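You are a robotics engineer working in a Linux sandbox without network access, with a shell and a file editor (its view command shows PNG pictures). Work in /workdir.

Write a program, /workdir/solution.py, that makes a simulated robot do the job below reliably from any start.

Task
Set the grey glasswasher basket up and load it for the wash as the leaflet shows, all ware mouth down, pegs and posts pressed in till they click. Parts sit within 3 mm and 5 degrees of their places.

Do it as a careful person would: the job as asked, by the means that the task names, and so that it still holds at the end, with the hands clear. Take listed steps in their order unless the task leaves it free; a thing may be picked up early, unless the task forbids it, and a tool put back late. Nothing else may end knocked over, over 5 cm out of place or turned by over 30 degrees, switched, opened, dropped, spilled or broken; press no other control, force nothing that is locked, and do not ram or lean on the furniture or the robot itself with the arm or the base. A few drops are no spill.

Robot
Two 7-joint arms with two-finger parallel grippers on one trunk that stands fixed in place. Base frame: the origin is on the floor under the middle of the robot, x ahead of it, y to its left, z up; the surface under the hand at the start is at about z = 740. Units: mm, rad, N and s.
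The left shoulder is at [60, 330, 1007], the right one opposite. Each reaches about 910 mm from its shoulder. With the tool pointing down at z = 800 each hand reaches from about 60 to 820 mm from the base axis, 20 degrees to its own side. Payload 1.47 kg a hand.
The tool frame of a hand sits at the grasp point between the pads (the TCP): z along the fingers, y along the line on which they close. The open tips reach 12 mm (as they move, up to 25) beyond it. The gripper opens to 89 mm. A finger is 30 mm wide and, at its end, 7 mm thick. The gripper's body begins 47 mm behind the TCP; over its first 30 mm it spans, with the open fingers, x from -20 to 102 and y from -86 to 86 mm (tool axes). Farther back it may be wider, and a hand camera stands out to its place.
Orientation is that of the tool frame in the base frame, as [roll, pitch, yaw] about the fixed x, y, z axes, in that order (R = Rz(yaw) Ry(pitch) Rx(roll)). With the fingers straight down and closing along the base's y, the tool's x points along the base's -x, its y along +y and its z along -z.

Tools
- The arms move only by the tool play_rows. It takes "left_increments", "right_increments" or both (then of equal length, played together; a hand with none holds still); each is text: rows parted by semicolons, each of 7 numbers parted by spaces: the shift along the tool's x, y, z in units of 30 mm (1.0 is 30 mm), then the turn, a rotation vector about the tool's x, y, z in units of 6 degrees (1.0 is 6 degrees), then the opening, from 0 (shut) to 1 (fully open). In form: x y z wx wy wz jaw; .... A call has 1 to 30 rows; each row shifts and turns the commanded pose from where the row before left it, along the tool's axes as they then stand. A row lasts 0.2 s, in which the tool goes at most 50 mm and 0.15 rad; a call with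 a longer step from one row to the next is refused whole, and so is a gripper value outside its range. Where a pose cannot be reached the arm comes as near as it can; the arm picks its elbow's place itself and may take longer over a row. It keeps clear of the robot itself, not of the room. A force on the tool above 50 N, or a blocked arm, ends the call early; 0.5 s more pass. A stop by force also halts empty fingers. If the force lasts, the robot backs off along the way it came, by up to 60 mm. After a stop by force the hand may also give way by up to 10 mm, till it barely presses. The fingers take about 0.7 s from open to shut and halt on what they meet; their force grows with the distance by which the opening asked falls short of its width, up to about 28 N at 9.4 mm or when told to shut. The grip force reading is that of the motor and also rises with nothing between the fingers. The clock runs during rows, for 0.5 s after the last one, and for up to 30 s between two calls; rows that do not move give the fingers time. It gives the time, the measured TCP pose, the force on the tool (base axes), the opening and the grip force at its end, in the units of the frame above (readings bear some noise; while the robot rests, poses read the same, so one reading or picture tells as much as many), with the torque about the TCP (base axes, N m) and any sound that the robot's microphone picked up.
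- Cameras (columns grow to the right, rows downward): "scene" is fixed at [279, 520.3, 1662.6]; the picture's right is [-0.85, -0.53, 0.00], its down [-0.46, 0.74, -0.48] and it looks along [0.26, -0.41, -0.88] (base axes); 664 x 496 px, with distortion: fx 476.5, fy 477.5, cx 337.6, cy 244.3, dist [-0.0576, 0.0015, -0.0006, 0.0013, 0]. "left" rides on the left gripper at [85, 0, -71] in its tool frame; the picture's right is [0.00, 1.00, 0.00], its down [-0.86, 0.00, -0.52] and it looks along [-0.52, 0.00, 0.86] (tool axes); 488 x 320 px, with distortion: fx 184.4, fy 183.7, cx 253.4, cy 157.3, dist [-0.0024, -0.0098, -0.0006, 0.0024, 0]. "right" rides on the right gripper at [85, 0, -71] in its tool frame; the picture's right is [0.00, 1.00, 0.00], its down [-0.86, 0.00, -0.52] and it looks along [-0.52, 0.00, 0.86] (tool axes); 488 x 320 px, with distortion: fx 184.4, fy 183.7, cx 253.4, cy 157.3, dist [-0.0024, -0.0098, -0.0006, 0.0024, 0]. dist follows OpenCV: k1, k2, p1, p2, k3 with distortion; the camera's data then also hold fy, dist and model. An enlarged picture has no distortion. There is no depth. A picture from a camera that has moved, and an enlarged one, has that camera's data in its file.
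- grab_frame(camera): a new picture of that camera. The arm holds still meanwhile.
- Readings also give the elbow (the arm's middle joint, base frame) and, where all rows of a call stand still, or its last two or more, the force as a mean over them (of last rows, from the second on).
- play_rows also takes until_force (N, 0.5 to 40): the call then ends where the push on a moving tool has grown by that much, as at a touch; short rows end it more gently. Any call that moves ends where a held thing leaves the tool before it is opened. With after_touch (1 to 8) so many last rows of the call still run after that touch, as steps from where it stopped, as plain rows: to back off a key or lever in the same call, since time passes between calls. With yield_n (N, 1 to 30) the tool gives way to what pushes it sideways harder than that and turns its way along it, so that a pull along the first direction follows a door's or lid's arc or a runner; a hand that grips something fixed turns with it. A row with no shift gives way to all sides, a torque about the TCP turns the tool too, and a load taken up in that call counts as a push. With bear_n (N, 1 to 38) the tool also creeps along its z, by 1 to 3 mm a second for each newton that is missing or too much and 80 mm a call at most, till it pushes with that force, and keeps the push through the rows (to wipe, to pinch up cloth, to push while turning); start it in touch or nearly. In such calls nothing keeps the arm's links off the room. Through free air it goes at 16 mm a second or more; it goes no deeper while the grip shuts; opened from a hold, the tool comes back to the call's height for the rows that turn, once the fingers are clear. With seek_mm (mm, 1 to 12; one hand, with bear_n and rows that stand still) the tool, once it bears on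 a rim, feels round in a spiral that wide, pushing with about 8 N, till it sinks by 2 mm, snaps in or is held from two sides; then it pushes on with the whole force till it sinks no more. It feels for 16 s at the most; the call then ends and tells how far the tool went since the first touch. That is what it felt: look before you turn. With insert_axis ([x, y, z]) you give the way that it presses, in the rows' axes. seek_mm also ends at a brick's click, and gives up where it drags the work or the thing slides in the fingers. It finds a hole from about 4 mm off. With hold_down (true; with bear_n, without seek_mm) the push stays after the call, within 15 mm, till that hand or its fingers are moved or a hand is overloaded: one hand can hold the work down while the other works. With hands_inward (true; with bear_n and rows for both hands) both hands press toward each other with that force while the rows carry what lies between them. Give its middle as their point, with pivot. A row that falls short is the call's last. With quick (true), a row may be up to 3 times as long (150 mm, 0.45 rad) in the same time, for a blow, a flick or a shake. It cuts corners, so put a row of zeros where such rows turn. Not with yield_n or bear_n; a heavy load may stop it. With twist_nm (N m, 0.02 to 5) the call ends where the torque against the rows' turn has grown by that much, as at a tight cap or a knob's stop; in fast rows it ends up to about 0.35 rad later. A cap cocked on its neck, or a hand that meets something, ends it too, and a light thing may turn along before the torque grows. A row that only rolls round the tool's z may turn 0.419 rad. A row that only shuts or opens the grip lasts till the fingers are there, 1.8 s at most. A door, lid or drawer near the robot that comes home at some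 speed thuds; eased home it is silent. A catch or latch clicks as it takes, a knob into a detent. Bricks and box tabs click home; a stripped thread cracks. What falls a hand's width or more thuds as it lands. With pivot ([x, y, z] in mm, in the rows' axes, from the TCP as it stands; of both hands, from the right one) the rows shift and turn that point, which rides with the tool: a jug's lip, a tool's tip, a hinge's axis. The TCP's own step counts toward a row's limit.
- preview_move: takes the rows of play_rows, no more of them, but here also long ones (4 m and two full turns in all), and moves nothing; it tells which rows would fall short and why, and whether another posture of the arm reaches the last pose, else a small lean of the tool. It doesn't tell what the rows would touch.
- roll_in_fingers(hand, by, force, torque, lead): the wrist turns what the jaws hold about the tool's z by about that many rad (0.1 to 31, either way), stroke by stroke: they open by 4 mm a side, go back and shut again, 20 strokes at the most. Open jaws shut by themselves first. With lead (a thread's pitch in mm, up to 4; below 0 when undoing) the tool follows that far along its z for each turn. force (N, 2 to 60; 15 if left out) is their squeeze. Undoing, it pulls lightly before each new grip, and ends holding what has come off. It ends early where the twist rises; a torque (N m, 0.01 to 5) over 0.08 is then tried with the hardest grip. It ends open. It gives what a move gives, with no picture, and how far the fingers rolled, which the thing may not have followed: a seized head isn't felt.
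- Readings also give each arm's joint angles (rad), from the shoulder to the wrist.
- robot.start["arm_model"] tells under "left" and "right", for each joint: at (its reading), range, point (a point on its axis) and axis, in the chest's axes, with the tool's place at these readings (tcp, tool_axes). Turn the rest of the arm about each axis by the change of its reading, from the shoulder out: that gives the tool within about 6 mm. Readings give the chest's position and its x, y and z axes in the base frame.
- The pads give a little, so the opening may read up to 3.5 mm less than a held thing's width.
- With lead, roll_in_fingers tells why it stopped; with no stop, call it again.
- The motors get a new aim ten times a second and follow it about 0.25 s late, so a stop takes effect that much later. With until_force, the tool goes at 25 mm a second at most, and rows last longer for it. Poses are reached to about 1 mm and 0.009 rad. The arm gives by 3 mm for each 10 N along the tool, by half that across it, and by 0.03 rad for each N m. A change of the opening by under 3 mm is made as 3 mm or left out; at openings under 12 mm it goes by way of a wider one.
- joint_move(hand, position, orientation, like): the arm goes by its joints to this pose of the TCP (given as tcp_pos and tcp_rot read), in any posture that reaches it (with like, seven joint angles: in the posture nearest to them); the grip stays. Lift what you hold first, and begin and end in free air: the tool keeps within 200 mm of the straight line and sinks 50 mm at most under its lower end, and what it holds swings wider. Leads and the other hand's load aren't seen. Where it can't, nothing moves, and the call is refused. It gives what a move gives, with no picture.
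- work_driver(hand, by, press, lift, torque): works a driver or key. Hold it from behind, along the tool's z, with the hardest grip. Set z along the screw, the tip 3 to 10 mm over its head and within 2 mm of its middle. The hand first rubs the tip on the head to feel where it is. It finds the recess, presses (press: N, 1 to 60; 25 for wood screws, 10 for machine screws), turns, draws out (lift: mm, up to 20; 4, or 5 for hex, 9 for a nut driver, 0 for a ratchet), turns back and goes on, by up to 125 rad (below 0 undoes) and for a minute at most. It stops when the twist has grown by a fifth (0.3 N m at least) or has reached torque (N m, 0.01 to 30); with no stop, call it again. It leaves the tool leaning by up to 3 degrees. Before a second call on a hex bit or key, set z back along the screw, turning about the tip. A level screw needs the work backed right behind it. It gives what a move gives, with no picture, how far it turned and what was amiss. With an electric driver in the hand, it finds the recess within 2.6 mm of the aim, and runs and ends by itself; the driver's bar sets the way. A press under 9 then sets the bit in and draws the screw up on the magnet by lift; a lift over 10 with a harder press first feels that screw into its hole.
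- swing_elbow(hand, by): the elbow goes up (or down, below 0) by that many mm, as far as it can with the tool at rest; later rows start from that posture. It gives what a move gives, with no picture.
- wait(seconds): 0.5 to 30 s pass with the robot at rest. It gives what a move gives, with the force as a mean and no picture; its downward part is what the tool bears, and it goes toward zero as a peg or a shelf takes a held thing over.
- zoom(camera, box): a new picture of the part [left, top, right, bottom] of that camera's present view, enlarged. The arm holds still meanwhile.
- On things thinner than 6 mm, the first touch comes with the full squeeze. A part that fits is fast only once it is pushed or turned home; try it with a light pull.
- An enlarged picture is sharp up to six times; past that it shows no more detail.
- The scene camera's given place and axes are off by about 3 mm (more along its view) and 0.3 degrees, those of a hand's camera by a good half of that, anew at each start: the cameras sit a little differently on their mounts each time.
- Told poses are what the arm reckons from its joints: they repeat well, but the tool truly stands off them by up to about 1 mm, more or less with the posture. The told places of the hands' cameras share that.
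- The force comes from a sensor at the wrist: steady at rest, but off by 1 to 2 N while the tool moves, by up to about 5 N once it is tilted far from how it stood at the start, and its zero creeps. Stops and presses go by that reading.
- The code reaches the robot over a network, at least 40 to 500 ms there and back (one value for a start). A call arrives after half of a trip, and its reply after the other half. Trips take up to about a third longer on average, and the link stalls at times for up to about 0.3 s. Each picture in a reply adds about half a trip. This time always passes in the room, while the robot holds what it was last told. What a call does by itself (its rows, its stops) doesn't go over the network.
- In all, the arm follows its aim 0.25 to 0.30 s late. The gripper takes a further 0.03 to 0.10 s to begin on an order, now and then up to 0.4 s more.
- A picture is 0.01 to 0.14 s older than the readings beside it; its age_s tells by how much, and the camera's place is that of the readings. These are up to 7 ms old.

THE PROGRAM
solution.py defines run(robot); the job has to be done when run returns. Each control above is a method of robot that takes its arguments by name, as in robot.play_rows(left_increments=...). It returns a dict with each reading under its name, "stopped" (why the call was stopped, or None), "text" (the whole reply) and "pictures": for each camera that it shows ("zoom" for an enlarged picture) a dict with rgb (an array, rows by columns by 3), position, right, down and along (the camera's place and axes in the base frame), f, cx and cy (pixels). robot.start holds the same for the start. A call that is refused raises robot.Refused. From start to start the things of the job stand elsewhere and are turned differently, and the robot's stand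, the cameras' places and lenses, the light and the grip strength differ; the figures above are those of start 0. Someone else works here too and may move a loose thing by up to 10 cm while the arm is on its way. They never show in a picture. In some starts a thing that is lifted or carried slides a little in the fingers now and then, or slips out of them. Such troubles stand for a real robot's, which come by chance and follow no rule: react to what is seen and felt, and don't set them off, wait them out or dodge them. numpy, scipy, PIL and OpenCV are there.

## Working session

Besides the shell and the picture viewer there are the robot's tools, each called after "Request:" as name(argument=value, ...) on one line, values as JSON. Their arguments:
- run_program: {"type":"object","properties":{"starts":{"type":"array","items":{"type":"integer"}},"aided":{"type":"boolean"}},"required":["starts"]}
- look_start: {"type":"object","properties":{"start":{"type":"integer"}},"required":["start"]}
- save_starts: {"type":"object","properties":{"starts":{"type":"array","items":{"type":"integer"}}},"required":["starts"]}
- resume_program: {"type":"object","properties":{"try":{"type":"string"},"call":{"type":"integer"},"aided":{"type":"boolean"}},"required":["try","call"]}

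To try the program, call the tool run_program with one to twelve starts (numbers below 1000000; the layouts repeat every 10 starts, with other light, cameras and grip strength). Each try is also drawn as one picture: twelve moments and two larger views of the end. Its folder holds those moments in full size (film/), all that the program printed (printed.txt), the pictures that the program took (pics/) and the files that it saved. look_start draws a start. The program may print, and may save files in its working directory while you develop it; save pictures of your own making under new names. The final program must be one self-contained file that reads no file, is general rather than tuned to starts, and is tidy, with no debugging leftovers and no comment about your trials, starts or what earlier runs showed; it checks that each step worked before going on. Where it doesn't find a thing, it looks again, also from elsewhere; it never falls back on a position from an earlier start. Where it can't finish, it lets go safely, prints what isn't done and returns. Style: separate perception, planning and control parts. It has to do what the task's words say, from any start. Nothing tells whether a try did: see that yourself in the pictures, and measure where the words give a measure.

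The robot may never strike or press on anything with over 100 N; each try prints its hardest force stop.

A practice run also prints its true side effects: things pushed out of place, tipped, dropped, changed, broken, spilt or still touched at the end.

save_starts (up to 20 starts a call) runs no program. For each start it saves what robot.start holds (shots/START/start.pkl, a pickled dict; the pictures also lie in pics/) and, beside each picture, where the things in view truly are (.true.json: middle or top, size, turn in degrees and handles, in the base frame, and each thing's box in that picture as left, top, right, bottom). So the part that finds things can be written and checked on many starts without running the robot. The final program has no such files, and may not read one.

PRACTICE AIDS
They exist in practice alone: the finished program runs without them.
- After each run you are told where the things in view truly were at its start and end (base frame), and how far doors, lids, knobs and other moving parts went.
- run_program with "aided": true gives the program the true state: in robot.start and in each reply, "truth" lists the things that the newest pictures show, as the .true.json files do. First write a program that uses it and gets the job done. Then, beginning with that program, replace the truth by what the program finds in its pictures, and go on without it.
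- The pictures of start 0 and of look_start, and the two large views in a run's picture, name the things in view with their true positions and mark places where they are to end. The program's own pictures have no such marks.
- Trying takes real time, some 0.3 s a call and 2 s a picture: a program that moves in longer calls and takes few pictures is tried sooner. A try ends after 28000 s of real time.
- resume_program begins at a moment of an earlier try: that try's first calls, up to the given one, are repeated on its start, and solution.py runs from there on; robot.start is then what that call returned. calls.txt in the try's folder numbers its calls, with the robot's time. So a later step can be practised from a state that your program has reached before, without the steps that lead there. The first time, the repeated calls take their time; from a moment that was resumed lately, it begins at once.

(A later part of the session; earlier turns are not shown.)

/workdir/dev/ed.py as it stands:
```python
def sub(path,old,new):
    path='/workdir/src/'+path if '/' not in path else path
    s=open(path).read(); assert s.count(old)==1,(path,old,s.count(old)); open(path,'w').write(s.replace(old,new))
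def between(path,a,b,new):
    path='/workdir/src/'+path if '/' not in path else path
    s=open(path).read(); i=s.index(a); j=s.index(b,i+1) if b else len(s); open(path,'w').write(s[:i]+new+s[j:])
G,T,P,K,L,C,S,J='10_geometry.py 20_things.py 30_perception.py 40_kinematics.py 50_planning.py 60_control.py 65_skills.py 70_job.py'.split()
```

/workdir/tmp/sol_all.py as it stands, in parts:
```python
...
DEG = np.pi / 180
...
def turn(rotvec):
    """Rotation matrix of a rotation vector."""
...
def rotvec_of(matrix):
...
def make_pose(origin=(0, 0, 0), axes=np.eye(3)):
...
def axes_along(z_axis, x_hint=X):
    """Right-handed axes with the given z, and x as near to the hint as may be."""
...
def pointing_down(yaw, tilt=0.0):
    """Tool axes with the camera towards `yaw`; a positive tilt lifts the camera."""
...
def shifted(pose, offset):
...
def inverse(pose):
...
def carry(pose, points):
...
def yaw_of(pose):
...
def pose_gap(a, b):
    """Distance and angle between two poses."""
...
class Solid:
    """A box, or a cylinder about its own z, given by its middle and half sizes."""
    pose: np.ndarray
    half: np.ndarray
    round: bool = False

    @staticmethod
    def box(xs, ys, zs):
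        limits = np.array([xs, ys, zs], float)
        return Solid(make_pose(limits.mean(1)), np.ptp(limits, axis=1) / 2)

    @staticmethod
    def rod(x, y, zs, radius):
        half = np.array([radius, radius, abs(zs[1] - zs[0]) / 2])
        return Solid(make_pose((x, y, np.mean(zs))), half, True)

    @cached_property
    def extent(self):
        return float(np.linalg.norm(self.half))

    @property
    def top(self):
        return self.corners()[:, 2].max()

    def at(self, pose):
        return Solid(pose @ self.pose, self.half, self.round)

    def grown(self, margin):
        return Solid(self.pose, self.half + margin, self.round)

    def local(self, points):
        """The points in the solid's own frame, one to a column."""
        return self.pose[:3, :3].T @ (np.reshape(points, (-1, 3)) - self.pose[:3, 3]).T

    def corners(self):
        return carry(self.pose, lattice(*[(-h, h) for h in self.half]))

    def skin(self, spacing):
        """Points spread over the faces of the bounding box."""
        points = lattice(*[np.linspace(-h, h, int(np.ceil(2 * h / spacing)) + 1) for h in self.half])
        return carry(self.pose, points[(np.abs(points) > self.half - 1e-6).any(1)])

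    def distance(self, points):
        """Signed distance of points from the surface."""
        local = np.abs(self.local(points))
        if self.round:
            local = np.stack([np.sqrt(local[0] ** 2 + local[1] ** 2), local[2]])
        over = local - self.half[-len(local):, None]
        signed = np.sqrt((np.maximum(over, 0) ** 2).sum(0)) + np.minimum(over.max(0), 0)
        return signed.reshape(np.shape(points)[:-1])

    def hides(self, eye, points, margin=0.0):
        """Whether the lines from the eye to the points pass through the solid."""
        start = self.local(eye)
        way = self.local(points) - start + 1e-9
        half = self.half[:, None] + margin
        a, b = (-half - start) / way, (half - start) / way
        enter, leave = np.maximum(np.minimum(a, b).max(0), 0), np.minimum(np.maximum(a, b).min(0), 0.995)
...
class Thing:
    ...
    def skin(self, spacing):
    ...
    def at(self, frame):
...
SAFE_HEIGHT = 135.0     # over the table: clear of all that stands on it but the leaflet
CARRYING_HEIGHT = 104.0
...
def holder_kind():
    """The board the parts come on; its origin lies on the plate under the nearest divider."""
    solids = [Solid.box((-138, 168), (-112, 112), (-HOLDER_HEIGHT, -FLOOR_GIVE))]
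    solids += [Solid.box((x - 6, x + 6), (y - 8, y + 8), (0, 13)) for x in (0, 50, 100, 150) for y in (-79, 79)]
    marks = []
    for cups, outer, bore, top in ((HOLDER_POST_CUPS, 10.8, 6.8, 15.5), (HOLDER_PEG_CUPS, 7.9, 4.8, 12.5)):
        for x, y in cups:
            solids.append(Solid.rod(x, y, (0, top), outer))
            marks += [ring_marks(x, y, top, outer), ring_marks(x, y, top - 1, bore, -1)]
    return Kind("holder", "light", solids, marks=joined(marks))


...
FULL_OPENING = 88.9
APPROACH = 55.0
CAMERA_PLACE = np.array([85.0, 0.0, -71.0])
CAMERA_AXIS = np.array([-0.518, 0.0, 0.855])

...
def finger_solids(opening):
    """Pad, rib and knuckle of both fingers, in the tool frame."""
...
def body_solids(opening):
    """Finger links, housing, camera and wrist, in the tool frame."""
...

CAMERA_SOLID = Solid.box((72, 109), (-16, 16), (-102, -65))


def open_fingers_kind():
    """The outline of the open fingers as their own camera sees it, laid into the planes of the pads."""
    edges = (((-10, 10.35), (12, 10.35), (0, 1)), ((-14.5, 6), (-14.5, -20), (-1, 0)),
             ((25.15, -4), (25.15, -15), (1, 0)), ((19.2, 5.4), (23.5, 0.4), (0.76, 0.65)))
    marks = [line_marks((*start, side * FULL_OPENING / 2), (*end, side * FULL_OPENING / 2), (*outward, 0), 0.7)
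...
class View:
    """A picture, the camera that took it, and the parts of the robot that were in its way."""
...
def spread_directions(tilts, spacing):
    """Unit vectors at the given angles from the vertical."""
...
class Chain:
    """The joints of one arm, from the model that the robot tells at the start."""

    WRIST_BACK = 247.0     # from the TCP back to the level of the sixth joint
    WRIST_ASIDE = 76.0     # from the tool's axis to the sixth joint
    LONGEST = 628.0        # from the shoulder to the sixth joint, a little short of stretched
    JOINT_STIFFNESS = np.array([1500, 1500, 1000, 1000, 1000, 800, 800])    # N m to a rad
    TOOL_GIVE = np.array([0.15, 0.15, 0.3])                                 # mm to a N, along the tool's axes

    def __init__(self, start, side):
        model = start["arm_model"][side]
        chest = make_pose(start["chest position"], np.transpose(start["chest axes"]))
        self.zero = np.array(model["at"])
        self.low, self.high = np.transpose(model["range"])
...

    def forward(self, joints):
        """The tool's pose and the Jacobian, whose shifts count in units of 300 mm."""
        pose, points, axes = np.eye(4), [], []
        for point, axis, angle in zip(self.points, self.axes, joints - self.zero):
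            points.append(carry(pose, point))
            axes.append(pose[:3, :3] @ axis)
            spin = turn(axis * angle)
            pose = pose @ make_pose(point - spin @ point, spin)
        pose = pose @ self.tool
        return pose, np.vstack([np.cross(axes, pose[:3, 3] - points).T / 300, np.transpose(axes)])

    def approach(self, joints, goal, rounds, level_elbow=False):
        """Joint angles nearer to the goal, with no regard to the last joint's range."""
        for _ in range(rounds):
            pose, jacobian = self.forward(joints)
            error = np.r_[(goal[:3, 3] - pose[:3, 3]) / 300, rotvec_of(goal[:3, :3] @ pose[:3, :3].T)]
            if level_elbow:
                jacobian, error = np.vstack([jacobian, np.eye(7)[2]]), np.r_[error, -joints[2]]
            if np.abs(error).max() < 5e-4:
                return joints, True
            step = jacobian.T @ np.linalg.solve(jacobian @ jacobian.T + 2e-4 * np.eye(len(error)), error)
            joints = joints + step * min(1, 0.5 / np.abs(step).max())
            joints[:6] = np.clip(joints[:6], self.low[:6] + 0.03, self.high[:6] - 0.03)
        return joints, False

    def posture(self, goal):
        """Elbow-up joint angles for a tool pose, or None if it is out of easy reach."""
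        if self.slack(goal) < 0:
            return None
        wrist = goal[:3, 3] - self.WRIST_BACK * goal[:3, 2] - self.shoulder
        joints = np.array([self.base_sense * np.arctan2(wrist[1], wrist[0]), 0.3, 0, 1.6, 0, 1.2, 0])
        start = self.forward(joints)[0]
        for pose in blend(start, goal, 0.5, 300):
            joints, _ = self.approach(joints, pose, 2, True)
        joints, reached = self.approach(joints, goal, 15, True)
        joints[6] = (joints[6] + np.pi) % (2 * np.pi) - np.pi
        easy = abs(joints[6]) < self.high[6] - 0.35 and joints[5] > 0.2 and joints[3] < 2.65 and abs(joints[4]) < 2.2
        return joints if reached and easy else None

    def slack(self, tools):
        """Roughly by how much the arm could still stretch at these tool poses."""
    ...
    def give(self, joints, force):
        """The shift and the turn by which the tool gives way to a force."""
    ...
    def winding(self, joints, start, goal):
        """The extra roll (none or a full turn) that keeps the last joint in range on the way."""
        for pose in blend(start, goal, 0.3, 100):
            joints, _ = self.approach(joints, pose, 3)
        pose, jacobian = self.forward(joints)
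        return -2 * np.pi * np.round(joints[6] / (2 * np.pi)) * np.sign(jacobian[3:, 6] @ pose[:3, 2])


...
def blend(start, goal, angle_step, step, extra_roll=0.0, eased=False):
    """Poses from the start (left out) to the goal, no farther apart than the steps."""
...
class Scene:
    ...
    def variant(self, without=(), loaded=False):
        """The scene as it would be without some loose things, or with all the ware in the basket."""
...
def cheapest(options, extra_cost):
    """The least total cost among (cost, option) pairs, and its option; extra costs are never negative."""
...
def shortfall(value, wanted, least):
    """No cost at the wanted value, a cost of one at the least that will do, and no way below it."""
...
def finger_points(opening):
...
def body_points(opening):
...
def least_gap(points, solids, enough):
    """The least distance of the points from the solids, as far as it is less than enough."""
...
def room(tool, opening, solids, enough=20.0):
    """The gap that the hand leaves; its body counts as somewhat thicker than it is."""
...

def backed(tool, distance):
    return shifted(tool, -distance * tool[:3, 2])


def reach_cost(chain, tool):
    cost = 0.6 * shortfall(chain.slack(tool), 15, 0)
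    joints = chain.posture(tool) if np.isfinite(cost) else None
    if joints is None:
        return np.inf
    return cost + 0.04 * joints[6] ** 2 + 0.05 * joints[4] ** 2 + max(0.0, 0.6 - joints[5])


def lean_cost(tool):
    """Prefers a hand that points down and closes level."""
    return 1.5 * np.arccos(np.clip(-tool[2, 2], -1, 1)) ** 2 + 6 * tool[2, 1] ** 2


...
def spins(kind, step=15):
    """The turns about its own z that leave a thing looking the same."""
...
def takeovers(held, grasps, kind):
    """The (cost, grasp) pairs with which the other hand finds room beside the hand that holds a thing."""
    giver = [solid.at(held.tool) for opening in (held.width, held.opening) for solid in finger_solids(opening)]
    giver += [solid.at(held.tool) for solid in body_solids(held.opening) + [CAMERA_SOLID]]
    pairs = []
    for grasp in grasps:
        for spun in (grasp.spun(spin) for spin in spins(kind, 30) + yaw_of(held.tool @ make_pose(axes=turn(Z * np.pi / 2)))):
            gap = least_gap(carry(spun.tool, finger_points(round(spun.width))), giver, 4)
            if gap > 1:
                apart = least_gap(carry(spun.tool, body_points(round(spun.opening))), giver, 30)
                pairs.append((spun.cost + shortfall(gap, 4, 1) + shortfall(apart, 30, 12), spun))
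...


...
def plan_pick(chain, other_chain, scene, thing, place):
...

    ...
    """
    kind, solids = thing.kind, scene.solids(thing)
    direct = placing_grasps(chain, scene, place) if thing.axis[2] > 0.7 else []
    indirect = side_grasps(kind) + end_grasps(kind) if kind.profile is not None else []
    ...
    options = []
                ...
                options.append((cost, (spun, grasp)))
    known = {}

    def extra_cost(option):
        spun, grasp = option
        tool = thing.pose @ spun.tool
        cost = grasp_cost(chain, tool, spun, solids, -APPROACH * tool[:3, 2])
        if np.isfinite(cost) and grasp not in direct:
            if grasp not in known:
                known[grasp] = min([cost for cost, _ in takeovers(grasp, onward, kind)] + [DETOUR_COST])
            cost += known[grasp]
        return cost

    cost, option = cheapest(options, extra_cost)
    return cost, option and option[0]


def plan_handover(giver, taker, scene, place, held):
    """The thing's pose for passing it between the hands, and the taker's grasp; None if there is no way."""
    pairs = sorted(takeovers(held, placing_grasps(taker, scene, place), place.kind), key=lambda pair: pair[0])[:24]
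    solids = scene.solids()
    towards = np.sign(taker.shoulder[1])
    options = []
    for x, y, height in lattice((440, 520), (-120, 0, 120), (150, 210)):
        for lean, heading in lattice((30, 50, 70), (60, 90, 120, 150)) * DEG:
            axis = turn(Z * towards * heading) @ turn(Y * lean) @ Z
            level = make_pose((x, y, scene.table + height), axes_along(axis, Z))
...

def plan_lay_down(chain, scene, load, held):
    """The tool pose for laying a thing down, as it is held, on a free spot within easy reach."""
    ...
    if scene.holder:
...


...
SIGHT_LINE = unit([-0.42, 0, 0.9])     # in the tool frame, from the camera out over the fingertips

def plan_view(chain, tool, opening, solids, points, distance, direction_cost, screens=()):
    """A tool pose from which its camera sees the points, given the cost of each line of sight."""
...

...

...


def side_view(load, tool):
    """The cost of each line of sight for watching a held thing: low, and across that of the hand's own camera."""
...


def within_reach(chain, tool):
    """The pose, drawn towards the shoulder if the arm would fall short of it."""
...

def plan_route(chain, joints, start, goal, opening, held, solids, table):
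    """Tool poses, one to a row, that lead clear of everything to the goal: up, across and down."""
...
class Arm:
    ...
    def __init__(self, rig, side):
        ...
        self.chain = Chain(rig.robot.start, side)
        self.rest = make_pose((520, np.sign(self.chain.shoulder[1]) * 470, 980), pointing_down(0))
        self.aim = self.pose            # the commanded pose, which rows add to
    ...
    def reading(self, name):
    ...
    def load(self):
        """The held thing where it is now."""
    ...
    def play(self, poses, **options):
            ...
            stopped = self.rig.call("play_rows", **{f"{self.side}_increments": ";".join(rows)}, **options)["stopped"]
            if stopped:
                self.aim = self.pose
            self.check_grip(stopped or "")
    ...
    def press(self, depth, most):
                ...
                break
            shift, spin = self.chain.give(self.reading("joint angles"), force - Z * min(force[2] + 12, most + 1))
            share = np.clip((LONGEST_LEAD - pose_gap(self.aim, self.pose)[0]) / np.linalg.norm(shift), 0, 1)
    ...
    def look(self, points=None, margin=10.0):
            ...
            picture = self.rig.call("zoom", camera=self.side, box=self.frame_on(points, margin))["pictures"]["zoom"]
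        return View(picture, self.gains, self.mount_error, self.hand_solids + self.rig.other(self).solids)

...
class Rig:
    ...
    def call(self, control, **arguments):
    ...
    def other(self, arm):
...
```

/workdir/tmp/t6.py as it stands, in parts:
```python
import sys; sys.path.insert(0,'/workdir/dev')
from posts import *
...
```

```bash
cd /workdir && for r in 35 37 38; do grep -A40 "> seat .* divider" runs/016_start$r/printed.txt | grep "feel\|press \|ERR" | sed 's/ q=.*//; s/  */ /g' | cut -c1-130 | head -24; echo; done; tail -50 runs/016_start37/printed.txt | grep -v "^\[" | cut -c1-600 | tail -12
```

```text
[ 110 #61] feel left [ -0. -0. -52.71] 5 -> 50.20 of 52.7 f5 F=[-1.2 0.1 4.4]
[ 114 #65] measure far long divider [left right] -> None ERR [ 0.44 -0.51 -0.15] 0.7mm 0.1deg s0.90 clicks 0 
[ 137 #76] feel right [ 0.65 6.26 -29.33] 4 -> 30.13 of 30.0 f4 F=[ 0.2 0.1 -0.1]
[ 140 #78] feel right [ 0. 0. 24.] 4 -> 24.50 of 24.0 f20 F=[ 0.2 0.1 -0.7]
[ 164 #94] feel right [ -0. -0. -53.04] 5 -> 50.00 of 53.0 f5 F=[-0.6 -0.5 3.2]
[ 166 #98] measure near long divider [right left] -> None ERR [0.49 0.43 0.66] 0.8mm 0.4deg s0.98 clicks 0 
[ 200 #115] feel right [ -1.05 6.32 -29.31] 4 -> 30.39 of 30.0 f4 F=[0.1 0. 0. ]
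[ 203 #117] feel right [ 0. 0. 24.] 4 -> 24.70 of 24.0 f20 F=[ 0.3 0.2 -0.6]
[ 230 #139] feel right [ -0. -0. -56.94] 5 -> 54.00 of 56.9 f5 F=[0.6 0.2 2.5]
[ 232 #143] measure left cross divider [right left] -> None ERR [ 0.16 -0.22 0.34] 0.4mm 0.8deg s0.91 clicks 0 (2s)
[ 327 #194] feel right [ 3.48 6.16 -29.15] 4 -> 29.98 of 30.0 f4 F=[ 0.5 -0.1 -0.2]
[ 330 #196] feel right [ 0. 0. 24.] 4 -> 24.10 of 24.0 f20 F=[ 0.4 0. -0.5]
[ 349 #206] feel right [ -0. -0. -56.47] 5 -> 54.40 of 56.5 f5 F=[1.2 1.5 1.4]
[ 352 #210] measure right cross divider [right left] -> None ERR [ 0.4 -0.44 -0.02] 0.6mm 0.1deg s0.91 clicks 0 
[ 380 #223] feel right [ 1.38 -2.68 -29.85] 4 -> 29.91 of 30.0 f4 F=[ 0.1 -0.1 0. ]
[ 382 #225] feel right [ 0. 0. 24.] 4 -> 24.20 of 24.0 f20 F=[ 0.1 0.1 -0.4]
[ 401 #234] feel left [ 0.66 -22.74 -19.55] 4 -> 30.21 of 30.0 f4 F=[-1. 0.7 0.7]
[ 424 #246] feel left [ -0. -0. -35.25] 5 -> 23.40 of 35.2 f5 F=[ 0.6 -0.4 0.2]

[ 112 #68] feel right [ -0. -0. -53.64] 5 -> 51.10 of 53.6 f5 F=[-0.4 -0.3 0.4]
[ 115 #72] measure far long divider [right left] -> None ERR [ 0.77 0.79 -0.34] 1.2mm 0.2deg s0.95 clicks 0 
[ 142 #85] feel right [ -0.33 0.05 -30. ] 4 -> 30.50 of 30.0 f4 F=[ 0. -0.4 0.1]
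[ 146 #87] feel right [ 0. 0. 24.] 4 -> 23.30 of 24.0 f20 F=[ 0. -0.3 -0.3]
[ 174 #110] feel right [ -0. -0. -52.69] 5 -> 50.30 of 52.7 f5 F=[-0.5 -0.3 1. ]
[ 176 #114] measure near long divider [right left] -> None ERR [-0.31 0.29 -0.2 ] 0.5mm 0.1deg s0.91 clicks 0 
[ 204 #127] feel right [ -0.13 0.04 -30. ] 4 -> 30.00 of 30.0 f4 F=[-0.3 0. 0.1]
[ 206 #129] feel right [ 0. 0. 24.] 4 -> 23.80 of 24.0 f20 F=[-0.4 -0.2 -0.5]
[ 225 #139] feel right [ -0. -0. -57.45] 5 -> 54.20 of 57.5 f5 F=[-0.9 -0.6 0.9]
[ 228 #143] measure left cross divider [right left] -> None ERR [0.26 0.23 0.3 ] 0.8mm 1.3deg s0.92 clicks 0 
[ 289 #173] feel right [ 0.04 -0.17 -30. ] 4 -> 29.60 of 30.0 f4 F=[-0.4 -0.2 0. ]
[ 292 #175] feel right [ 0. 0. 24.] 4 -> 24.00 of 24.0 f20 F=[-0.2 -0.3 -0.5]
[ 313 #195] feel right [ -0. -0. -57.49] 5 -> 15.50 of 57.5 f5 F=[-0.2 -0.3 0.7]
[ 321 #200] press right -> 12.90 (20s)
[ 323 #201] feel right [ 0. 0. 29.91] 4 -> 30.00 of 29.9 f25 F=[-0.4 -0.3 -0.4]
[ 339 #215] feel right [ -0. -0. -56.88] 5 -> 16.80 of 56.9 f5 F=[-0.7 -1. 1. ]
[ 346 #220] press right -> 10.30 (18s)
[ 348 #221] feel right [ 0. 0. 29.22] 4 -> 29.10 of 29.2 f25 F=[-0.3 -0.5 -0.5]
[ 367 #232] feel right [ -0. -0. -56.08] 5 -> 53.90 of 56.1 f5 F=[-0.3 -0.4 -0.3]
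[ 370 #236] measure right cross divider [right left] -> None ERR [0.54 0.68 0.17] 0.9mm 0.2deg s0.76 clicks 0 
[ 425 #250] feel left [ 1.13 -4.14 -29.69] 4 -> 30.52 of 30.0 f4 F=[ 1.2 -0.4 0.2]
[ 428 #252] feel left [ 0. 0. 24.] 4 -> 24.10 of 24.0 f20 F=[ 1. -0.5 -0.5]
[ 447 #260] feel right [ 6.3 27.82 -9.3 ] 4 -> 30.35 of 30.0 f4 F=[-0.7 -0.6 0. ]

[ 121 #75] feel left [ -0. -0. -53.16] 5 -> 50.40 of 53.2 f5 F=[ 0.4 -0.4 -0.2]
[ 123 #79] measure far long divider [left right] -> None ERR [ 0.62 0.51 -0.11] 0.7mm 0.4deg s0.92 clicks 0 
[ 149 #89] feel right [ 0.01 0.03 -30. ] 4 -> 31.00 of 30.0 f4 F=[-0.2 -0.4 -0.1]
[ 153 #91] feel right [ 0. 0. 24.] 4 -> 23.10 of 24.0 f20 F=[ 0. -0.5 -0.6]
[ 176 #111] feel right [ -0. -0. -52.54] 5 -> 49.20 of 52.5 f5 F=[-0.9 -0.8 3.3]
[ 179 #115] measure near long divider [right left] -> None ERR [-0.19 0.15 0.48] 0.5mm 0.6deg s0.93 clicks 0 (2s)
[ 204 #128] feel right [ -0.18 6.34 -29.32] 4 -> 30.09 of 30.0 f4 F=[ 0.3 -0.5 0.2]
[ 207 #130] feel right [ 0. 0. 24.] 4 -> 23.60 of 24.0 f20 F=[ 0.1 -0.3 0.3]
[ 226 #140] feel right [ -0. -0. -56.98] 5 -> 53.90 of 57.0 f5 F=[-0.6 -0.5 1. ]
[ 229 #144] measure left cross divider [right left] -> None ERR [0.63 0.1 0.16] 0.9mm 0.7deg s0.91 clicks 0 
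[ 253 #155] feel right [ -0.67 7.49 -29.04] 4 -> 29.72 of 30.0 f4 F=[ 0.2 -0.2 0.3]
[ 256 #157] feel right [ 0. 0. 24.] 4 -> 24.50 of 24.0 f20 F=[ 0. 0.1 -0.3]
[ 278 #171] feel right [ -0. -0. -57.61] 5 -> 54.60 of 57.6 f5 F=[-0.2 -0.3 0.5]
[ 280 #175] measure right cross divider [right left] -> None ERR [-0.78 -0.41 0.27] 0.7mm 0.8deg s0.89 clicks 0 
[ 313 #189] feel left [ -0.13 -0.6 -29.99] 4 -> 30.59 of 30.0 f4 F=[ 0.2 -0.6 -0.8]
[ 316 #191] feel left [ 0. 0. 24.] 4 -> 24.50 of 24.0 f20 F=[ 0.1 -0.6 -0.3]
[ 322 #193] feel left [ -0. -0. -32.] 3 -> 24.50 of 32.0 f3 F=[ 0.1 -0.5 -0.4]

near left post: the right hand did not get there
near left post: the right hand did not get there
near right post: the right hand did not get there
not done: the near left post
real 3307 s
```

```bash
cd /workdir && cp -r src src_016 && cd dev && cat > /tmp/p1.py <<'E'
import sys; sys.path.insert(0,'/workdir/dev')
from ed import *
# ---------- geometry
sub(G,'''    @cached_property
    def extent(self):''','''    @staticmethod
    def link(start, end, radius):
        """A rod from one point to another that overlaps its neighbours at both ends."""
        overlap = 0.75 * radius
        rod = Solid.rod(0, 0, (-overlap, np.linalg.norm(end - start) + overlap), radius)
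        return rod.at(make_pose(start, axes_along(end - start)))

    @cached_property
    def extent(self):''')
sub(T,"Solid.box((-138, 168), (-112, 112),","Solid.box((-143, 173), (-117, 117),")
sub(T,'''CAMERA_SOLID = Solid.box((72, 109), (-16, 16), (-102, -65))
''','''CAMERA_SOLID = Solid.box((72, 109), (-16, 16), (-102, -65))


def hand_solids(tool, opening):
    """The whole hand at a tool pose; its camera comes last."""
    return [solid.at(tool) for solid in finger_solids(opening) + body_solids(opening) + [CAMERA_SOLID]]
''')
# ---------- kinematics
sub(K,'''    LONGEST = 628.0 ''','''    FOREARM = 270.0        # the straight part of it, back from the sixth joint
    LINK_RADIUS = 60.0
    LONGEST = 628.0 ''')
between(K,"    def forward(self, joints):","    def approach(",'''    def frames(self, joints):
        """The tool's pose, and for each joint a point on its axis and the axis."""
        pose, points, axes = np.eye(4), [], []
        for point, axis, angle in zip(self.points, self.axes, joints - self.zero):
            points.append(carry(pose, point))
            axes.append(pose[:3, :3] @ axis)
            spin = turn(axis * angle)
            pose = pose @ make_pose(point - spin @ point, spin)
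        return pose @ self.tool, np.array(points), np.array(axes)

    def forward(self, joints):
        """The tool's pose and the Jacobian, whose shifts count in units of 300 mm."""
        pose, points, axes = self.frames(joints)
        return pose, np.vstack([np.cross(axes, pose[:3, 3] - points).T / 300, axes.T])

    def middle_lines(self, joints):
        """The ends of the straight pieces that lead from the shoulder to the wrist."""
        pose, points, axes = self.frames(joints)
        shoulder, elbow, wrist = points[[0, 3, 4]]
        bends = [shoulder, elbow, wrist + self.FOREARM * axes[4] * np.sign(axes[4] @ (elbow - wrist)), wrist,
                 pose[:3, 3] - self.WRIST_BACK * pose[:3, 2]]
        return list(zip(bends, bends[1:]))

    def link_solids(self, joints):
        return [Solid.link(start, end, self.LINK_RADIUS) for start, end in self.middle_lines(joints)]

    def link_points(self, joints):
        return np.vstack([np.linspace(start, end, 9) for start, end in self.middle_lines(joints)])

''')
sub(K,'''    def posture(self, goal):''','''    def track(self, joints, poses):
        """The joint angles at each of the poses, as the arm goes from one to the next."""
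        for pose in poses:
            joints, _ = self.approach(joints, pose, 3)
            yield joints

    def posture(self, goal):''')
sub(K,'''        for pose in blend(start, goal, 0.3, 100):
            joints, _ = self.approach(joints, pose, 3)
        pose, jacobian''','''        *_, joints = self.track(joints, blend(start, goal, 0.3, 100))
        pose, jacobian''')
# ---------- planning
sub(L,'''def backed(tool, distance):''','''def link_room(chain, joints, solids, enough):
    """The gap that the arm leaves between its shoulder and its wrist."""
    return least_gap(chain.link_points(joints), solids, enough + Chain.LINK_RADIUS) - Chain.LINK_RADIUS


def backed(tool, distance):''')
between(L,"def reach_cost(","def lean_cost",'''def reach_cost(chain, tool, other_arm=()):
    """What it costs the arm to hold the tool so, beside the solids of the other arm."""
    cost = 0.6 * shortfall(chain.slack(tool), 15, 0)
    joints = chain.posture(tool) if np.isfinite(cost) else None
    if joints is None:
        return np.inf
    if other_arm:
        cost += shortfall(link_room(chain, joints, other_arm, 45), 45, 12)
    return cost + 0.04 * joints[6] ** 2 + 0.05 * joints[4] ** 2 + max(0.0, 0.6 - joints[5])


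''')
sub(L,'''    giver = [solid.at(held.tool) for opening in (held.width, held.opening) for solid in finger_solids(opening)]
    giver += [solid.at(held.tool) for solid in body_solids(held.opening) + [CAMERA_SOLID]]
    pairs = []
    for grasp in grasps:
        for spun in (grasp.spun(spin) for spin in spins(kind, 30) + yaw_of(held.tool @ make_pose(axes=turn(Z * np.pi / 2)))):
''','''    giver = [solid.at(held.tool) for solid in finger_solids(held.width)] + hand_solids(held.tool, held.opening)
    crosswise = yaw_of(held.tool @ make_pose(axes=turn(Z * np.pi / 2)))
    pairs = []
    for grasp in grasps:
        for spun in (grasp.spun(spin) for spin in spins(kind, 30) + crosswise):
''')
sub(L,'''    kind, solids = thing.kind, scene.solids(thing)
    direct =''','''    kind, scene = thing.kind, scene.variant([thing])
    solids = scene.solids()
    direct =''')
between(L,'''    known = {}

    def hand_cost(chain, tool, opening):''',"def plan_lay_down",'''    known = {}

    def hand_cost(chain, tool, opening, other_arm=()):
        cost = shortfall(room(tool, opening, solids, 40), 40, 20)
        return cost + reach_cost(chain, tool, other_arm) if np.isfinite(cost) else cost

    def giving(pose):
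        tool = pose @ held.tool
        cost = hand_cost(giver, tool, held.opening)
        return cost, giver.link_solids(giver.posture(tool)) if np.isfinite(cost) else None

    def extra_cost(option):
        pose, grasp = option
        if id(pose) not in known:
            known[id(pose)] = giving(pose)
        cost, links = known[id(pose)]
        if links is None or room(backed(pose @ grasp.tool, APPROACH / 2), grasp.opening, links, 30) < 30:
            return np.inf
        return cost + hand_cost(taker, pose @ grasp.tool, grasp.opening,
                                links + hand_solids(pose @ held.tool, held.opening))

    return cheapest(options, extra_cost)[1]


''')
between(L,"def plan_view(","def side_view",'''def plan_view(chain, tool, opening, solids, other_arm, points, distance, direction_cost, screens, barred):
    """A tool pose from which its camera sees the points, given the cost of each line of sight.

    The screens may hide the points; poses like the barred ones are left out.
    """
    target = points.mean(0)
    sight_axes = axes_along(SIGHT_LINE)
    options = []
    for direction in -spread_directions(range(0, 76, 15), 20 * DEG):
        seen = np.ones(len(points), bool)
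        for solid in screens:
            seen &= ~solid.hides(target - distance * direction, points)
        cost = direction_cost(direction) + 3 * (1 - seen.mean())
        for yaw in np.arange(0, 360, 30) * DEG:
            axes = axes_along(direction, turn(Z * yaw) @ X) @ sight_axes.T
            turning = np.linalg.norm(rotvec_of(tool[:3, :3].T @ axes))
            for farther in (1, 1.25, 1.6):
                pose = make_pose(target - farther * distance * direction - axes @ CAMERA_PLACE, axes)
                if chain.slack(pose) > 0 and pose[2, 2] < -0.1:
                    options.append((cost + 0.1 * lean_cost(pose) + 0.1 * turning + 2 * (farther - 1), pose))

    def extra_cost(pose):
        if any(way < 90 and angle < 0.7 for way, angle in (pose_gap(pose, other) for other in barred)):
            return np.inf
        cost = shortfall(room(pose, opening, solids + other_arm, 45), 45, 25)
        return cost + reach_cost(chain, pose, other_arm) if np.isfinite(cost) else cost

    return cheapest(options, extra_cost)[1]


''')
between(L,"def plan_route(",None,'''class Router:
    """Finds a way for one arm, with what it holds, clear of the things and of the other arm."""

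    AMPLE = np.array([15.0, 35.0, 15.0])    # hand to things, hand to the other arm, links to the other arm
    BARE = np.array([2.0, 8.0, 2.0])
    DODGES = ((0, 0), (90, 0), (0, 120), (180, 0), (0, 260), (120, 150))    # back, and to the arm's own side

    def __init__(self, chain, joints, opening, held, solids, other_arm):
        self.chain, self.joints, self.opening = chain, joints, opening
        self.solids, self.other_arm = solids, other_arm
        self.cargo = held.skin(8) if held else finger_points(round(opening))
        self.extent = np.vstack([self.cargo, body_points(round(opening))])
        self.least_height = CARRYING_HEIGHT if held else SAFE_HEIGHT

    def gaps(self, tool, joints):
        hand = [least_gap(carry(tool, self.cargo), solids, room(tool, self.opening, solids, enough))
                for solids, enough in zip((self.solids, self.other_arm), self.AMPLE)]
        return np.array(hand + [link_room(self.chain, joints, self.other_arm, self.AMPLE[2])])

    def lifted(self, tool, height):
        return shifted(tool, Z * max(0.0, height - carry(tool, self.extent)[:, 2].min()))

    def dodged(self, tool, back, aside):
        side = np.sign(self.chain.shoulder[1])
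        return shifted(tool, -back * tool[:3, 2] * (1, 1, 0) + side * np.clip(REST[1] - side * tool[1, 3], 0, aside) * Y)

    def route(self, start, goal, extra_roll, height, dodge):
        first, last = self.dodged(start, *dodge), self.dodged(goal, *dodge)
        corners = [start, first, self.lifted(first, height), self.lifted(last, height), last, goal]
        poses = []
        for leg, (a, b) in enumerate(zip(corners, corners[1:])):
            if leg == 2:
                poses += [self.lifted(pose, height) for pose in blend(a, b, 0.14, 38, extra_roll, eased=True)]
            elif pose_gap(a, b)[0] > 1:
                poses += blend(a, b, 0.14, 30, eased=True)
        return [within_reach(self.chain, pose) for pose in poses[:-1]] + [goal]

    def lack(self, poses, wanted):
        """By how much the way falls short of the wanted gaps; endless if it comes too near to anything."""
        lack, floor = 0.0, np.minimum(wanted, self.BARE)
        for pose, joints in zip(poses, self.chain.track(self.joints, poses)):
            gaps = self.gaps(pose, joints)
            if (gaps < floor).any():
                return np.inf
            lack = max(lack, *(wanted - gaps))
        return lack

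    def plan(self, start, goal, table):
        """Tool poses, one to a row, that lead up, across and down to the goal; None if there is no way."""
        wanted = self.gaps(start, self.joints)
        wanted[:2] = np.minimum(wanted, self.gaps(goal, self.joints))[:2]
        extra_roll = self.chain.winding(self.joints, start, goal)
        distance, angle = pose_gap(start, goal)
        heights = [-np.inf] if distance + 60 * (angle + abs(extra_roll)) < 130 else []
        heights += [table + self.least_height + 35 * k for k in range(5)]
        best = (np.inf, None)
        for dodge, height in itertools.product(self.DODGES, heights):
            poses = self.route(start, goal, extra_roll, height, dodge)
            best = min(best, (self.lack(poses, wanted - (2, 2, 4)), poses), key=lambda pair: pair[0])
            if best[0] == 0:
                break
        return best[1]


''')
sub(T,"APPROACH = 55.0\n","APPROACH = 55.0\nREST = np.array([520.0, 470.0, 980.0])      # where the left hand waits; the right one waits opposite\n")
# ---------- control
sub(C,"self.rest = make_pose((520, np.sign(self.chain.shoulder[1]) * 470, 980), pointing_down(0))","self.rest = make_pose(REST * (1, np.sign(self.chain.shoulder[1]), 1), pointing_down(0))")
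sub(C,'''    @property
    def opening(self):''','''    @property
    def joints(self):
        return self.reading("joint angles")

    @property
    def parked(self):
        return pose_gap(self.pose, self.rest)[0] < 8

    @property
    def opening(self):''')
between(C,'''    @property
    def hand_solids(self):''','''            if stopped:
                self.aim''','''    @property
    def solids(self):
        return self.chain.link_solids(self.joints) + hand_solids(self.pose, self.opening)

    def solids_at(self, tool):
        """Links and hand as they would stand at a tool pose near the present one."""
        joints, _ = self.chain.approach(self.joints, tool, 6)
        return self.chain.link_solids(joints) + hand_solids(tool, self.opening)

    def rows(self, poses):
        """The rows from the commanded pose through the poses, as the argument of a call."""
        rows = []
        for last, pose in zip([self.aim] + poses, poses):
            step = inverse(last) @ pose
            numbers = [*step[:3, 3] / 30, *rotvec_of(step[:3, :3]) / (6 * DEG), self.jaw / FULL_OPENING]
            rows.append(" ".join(f"{number:.5f}" for number in numbers))
        return {f"{self.side}_increments": ";".join(rows)}

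    def would_meet_itself(self, poses):
        """Whether the robot, by its own reckoning, would be in its own way."""
        sampled = poses[::-int(np.ceil(len(poses) / 30))][::-1]
        return "would meet" in self.rig.call("preview_move", **self.rows(sampled))["text"]

    def play(self, poses, **options):
        """Run through the poses, one to a row; tells whether the way was gone to its end."""
        for first in range(0, len(poses), 30):
            batch = poses[first:first + 30]
            stopped = self.rig.call("play_rows", **self.rows(batch), **options)["stopped"]
            self.aim = batch[-1]
''')
sub(C,'''self.chain.give(self.reading("joint angles"), force''','''self.chain.give(self.joints, force''')
sub(C,'''        return View(picture, self.gains, self.mount_error, self.hand_solids + self.rig.other(self).solids)''','''        blockers = hand_solids(self.pose, self.opening)[:-1] + self.rig.other(self).solids
        return View(picture, self.gains, self.mount_error, blockers)''')
E
python /tmp/p1.py && grep -n "preview" ../runs/018_start31/calls.txt | head -3; python - <<'E'
import pickle
log,_=pickle.load(open('/workdir/runs/018_start31/log.pkl','rb'))
import collections,re
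c=collections.Counter(re.sub(r'\d+','N',l[-1])[:150] for l in log if l[0]=='preview')
for k,v in c.most_common(12): print(v,repr(k))
why=collections.Counter(m for l in log if l[0]=='preview' for m in re.findall(r'row \d+: ([^;)]*)',l[-1])); print(collections.Counter(re.sub(r'[\d.]+','N',k) for k in why.elements()))
E
```

```text
6:6 12.4 s preview_move
7:7 12.5 s preview_move
8:8 12.6 s preview_move
240 'every row is in reach'
25 'left hand would fall short: row N, N, N, N, N (row N: the arm would meet the other arm; short by N.N mm and N.N rad; no clear posture reaches the last'
21 'left hand would fall short: row N, N, N (row N: the arm would meet the other arm; short by N.N mm and N.N rad; no clear posture reaches the last pose '
21 'right hand would fall short: row N (row N: the arm would meet the other arm; short by N.N mm and N.N rad; no clear posture reaches the last pose from '
19 'right hand would fall short: row N, N (row N: the arm would meet the other arm; short by N.N mm and N.N rad; no clear posture reaches the last pose fr'
17 'left hand would fall short: row N (row N: the arm would meet the other arm; short by N.N mm and N.N rad; no clear posture reaches the last pose from h'
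16 'left hand would fall short: row N, N, N, N, N, N (row N: the arm would meet the other arm; short by N.N mm and N.N rad; no clear posture reaches the l'
16 'left hand would fall short: row N, N, N, N (row N: the arm would meet the other arm; short by N.N mm and N.N rad; no clear posture reaches the last po'
13 'left hand would fall short: row N, N (row N: the arm would meet the other arm; short by N.N mm and N.N rad; no clear posture reaches the last pose fro'
11 'left hand would fall short: row N, N, N, N, N, N, N (row N: the arm would meet the other arm; short by N.N mm and N.N rad; no clear posture reaches th'
11 'right hand would fall short: row N, N, N (row N: the arm would meet the other arm; short by N.N mm and N.N rad; no clear posture reaches the last pose'
10 'left hand would fall short: row N, N, N, N, N, N, N, N (row N: the arm would meet the other arm; short by N.N mm and N.N rad; no clear posture reaches'
Counter({'the arm would meet the other arm': 208})
```

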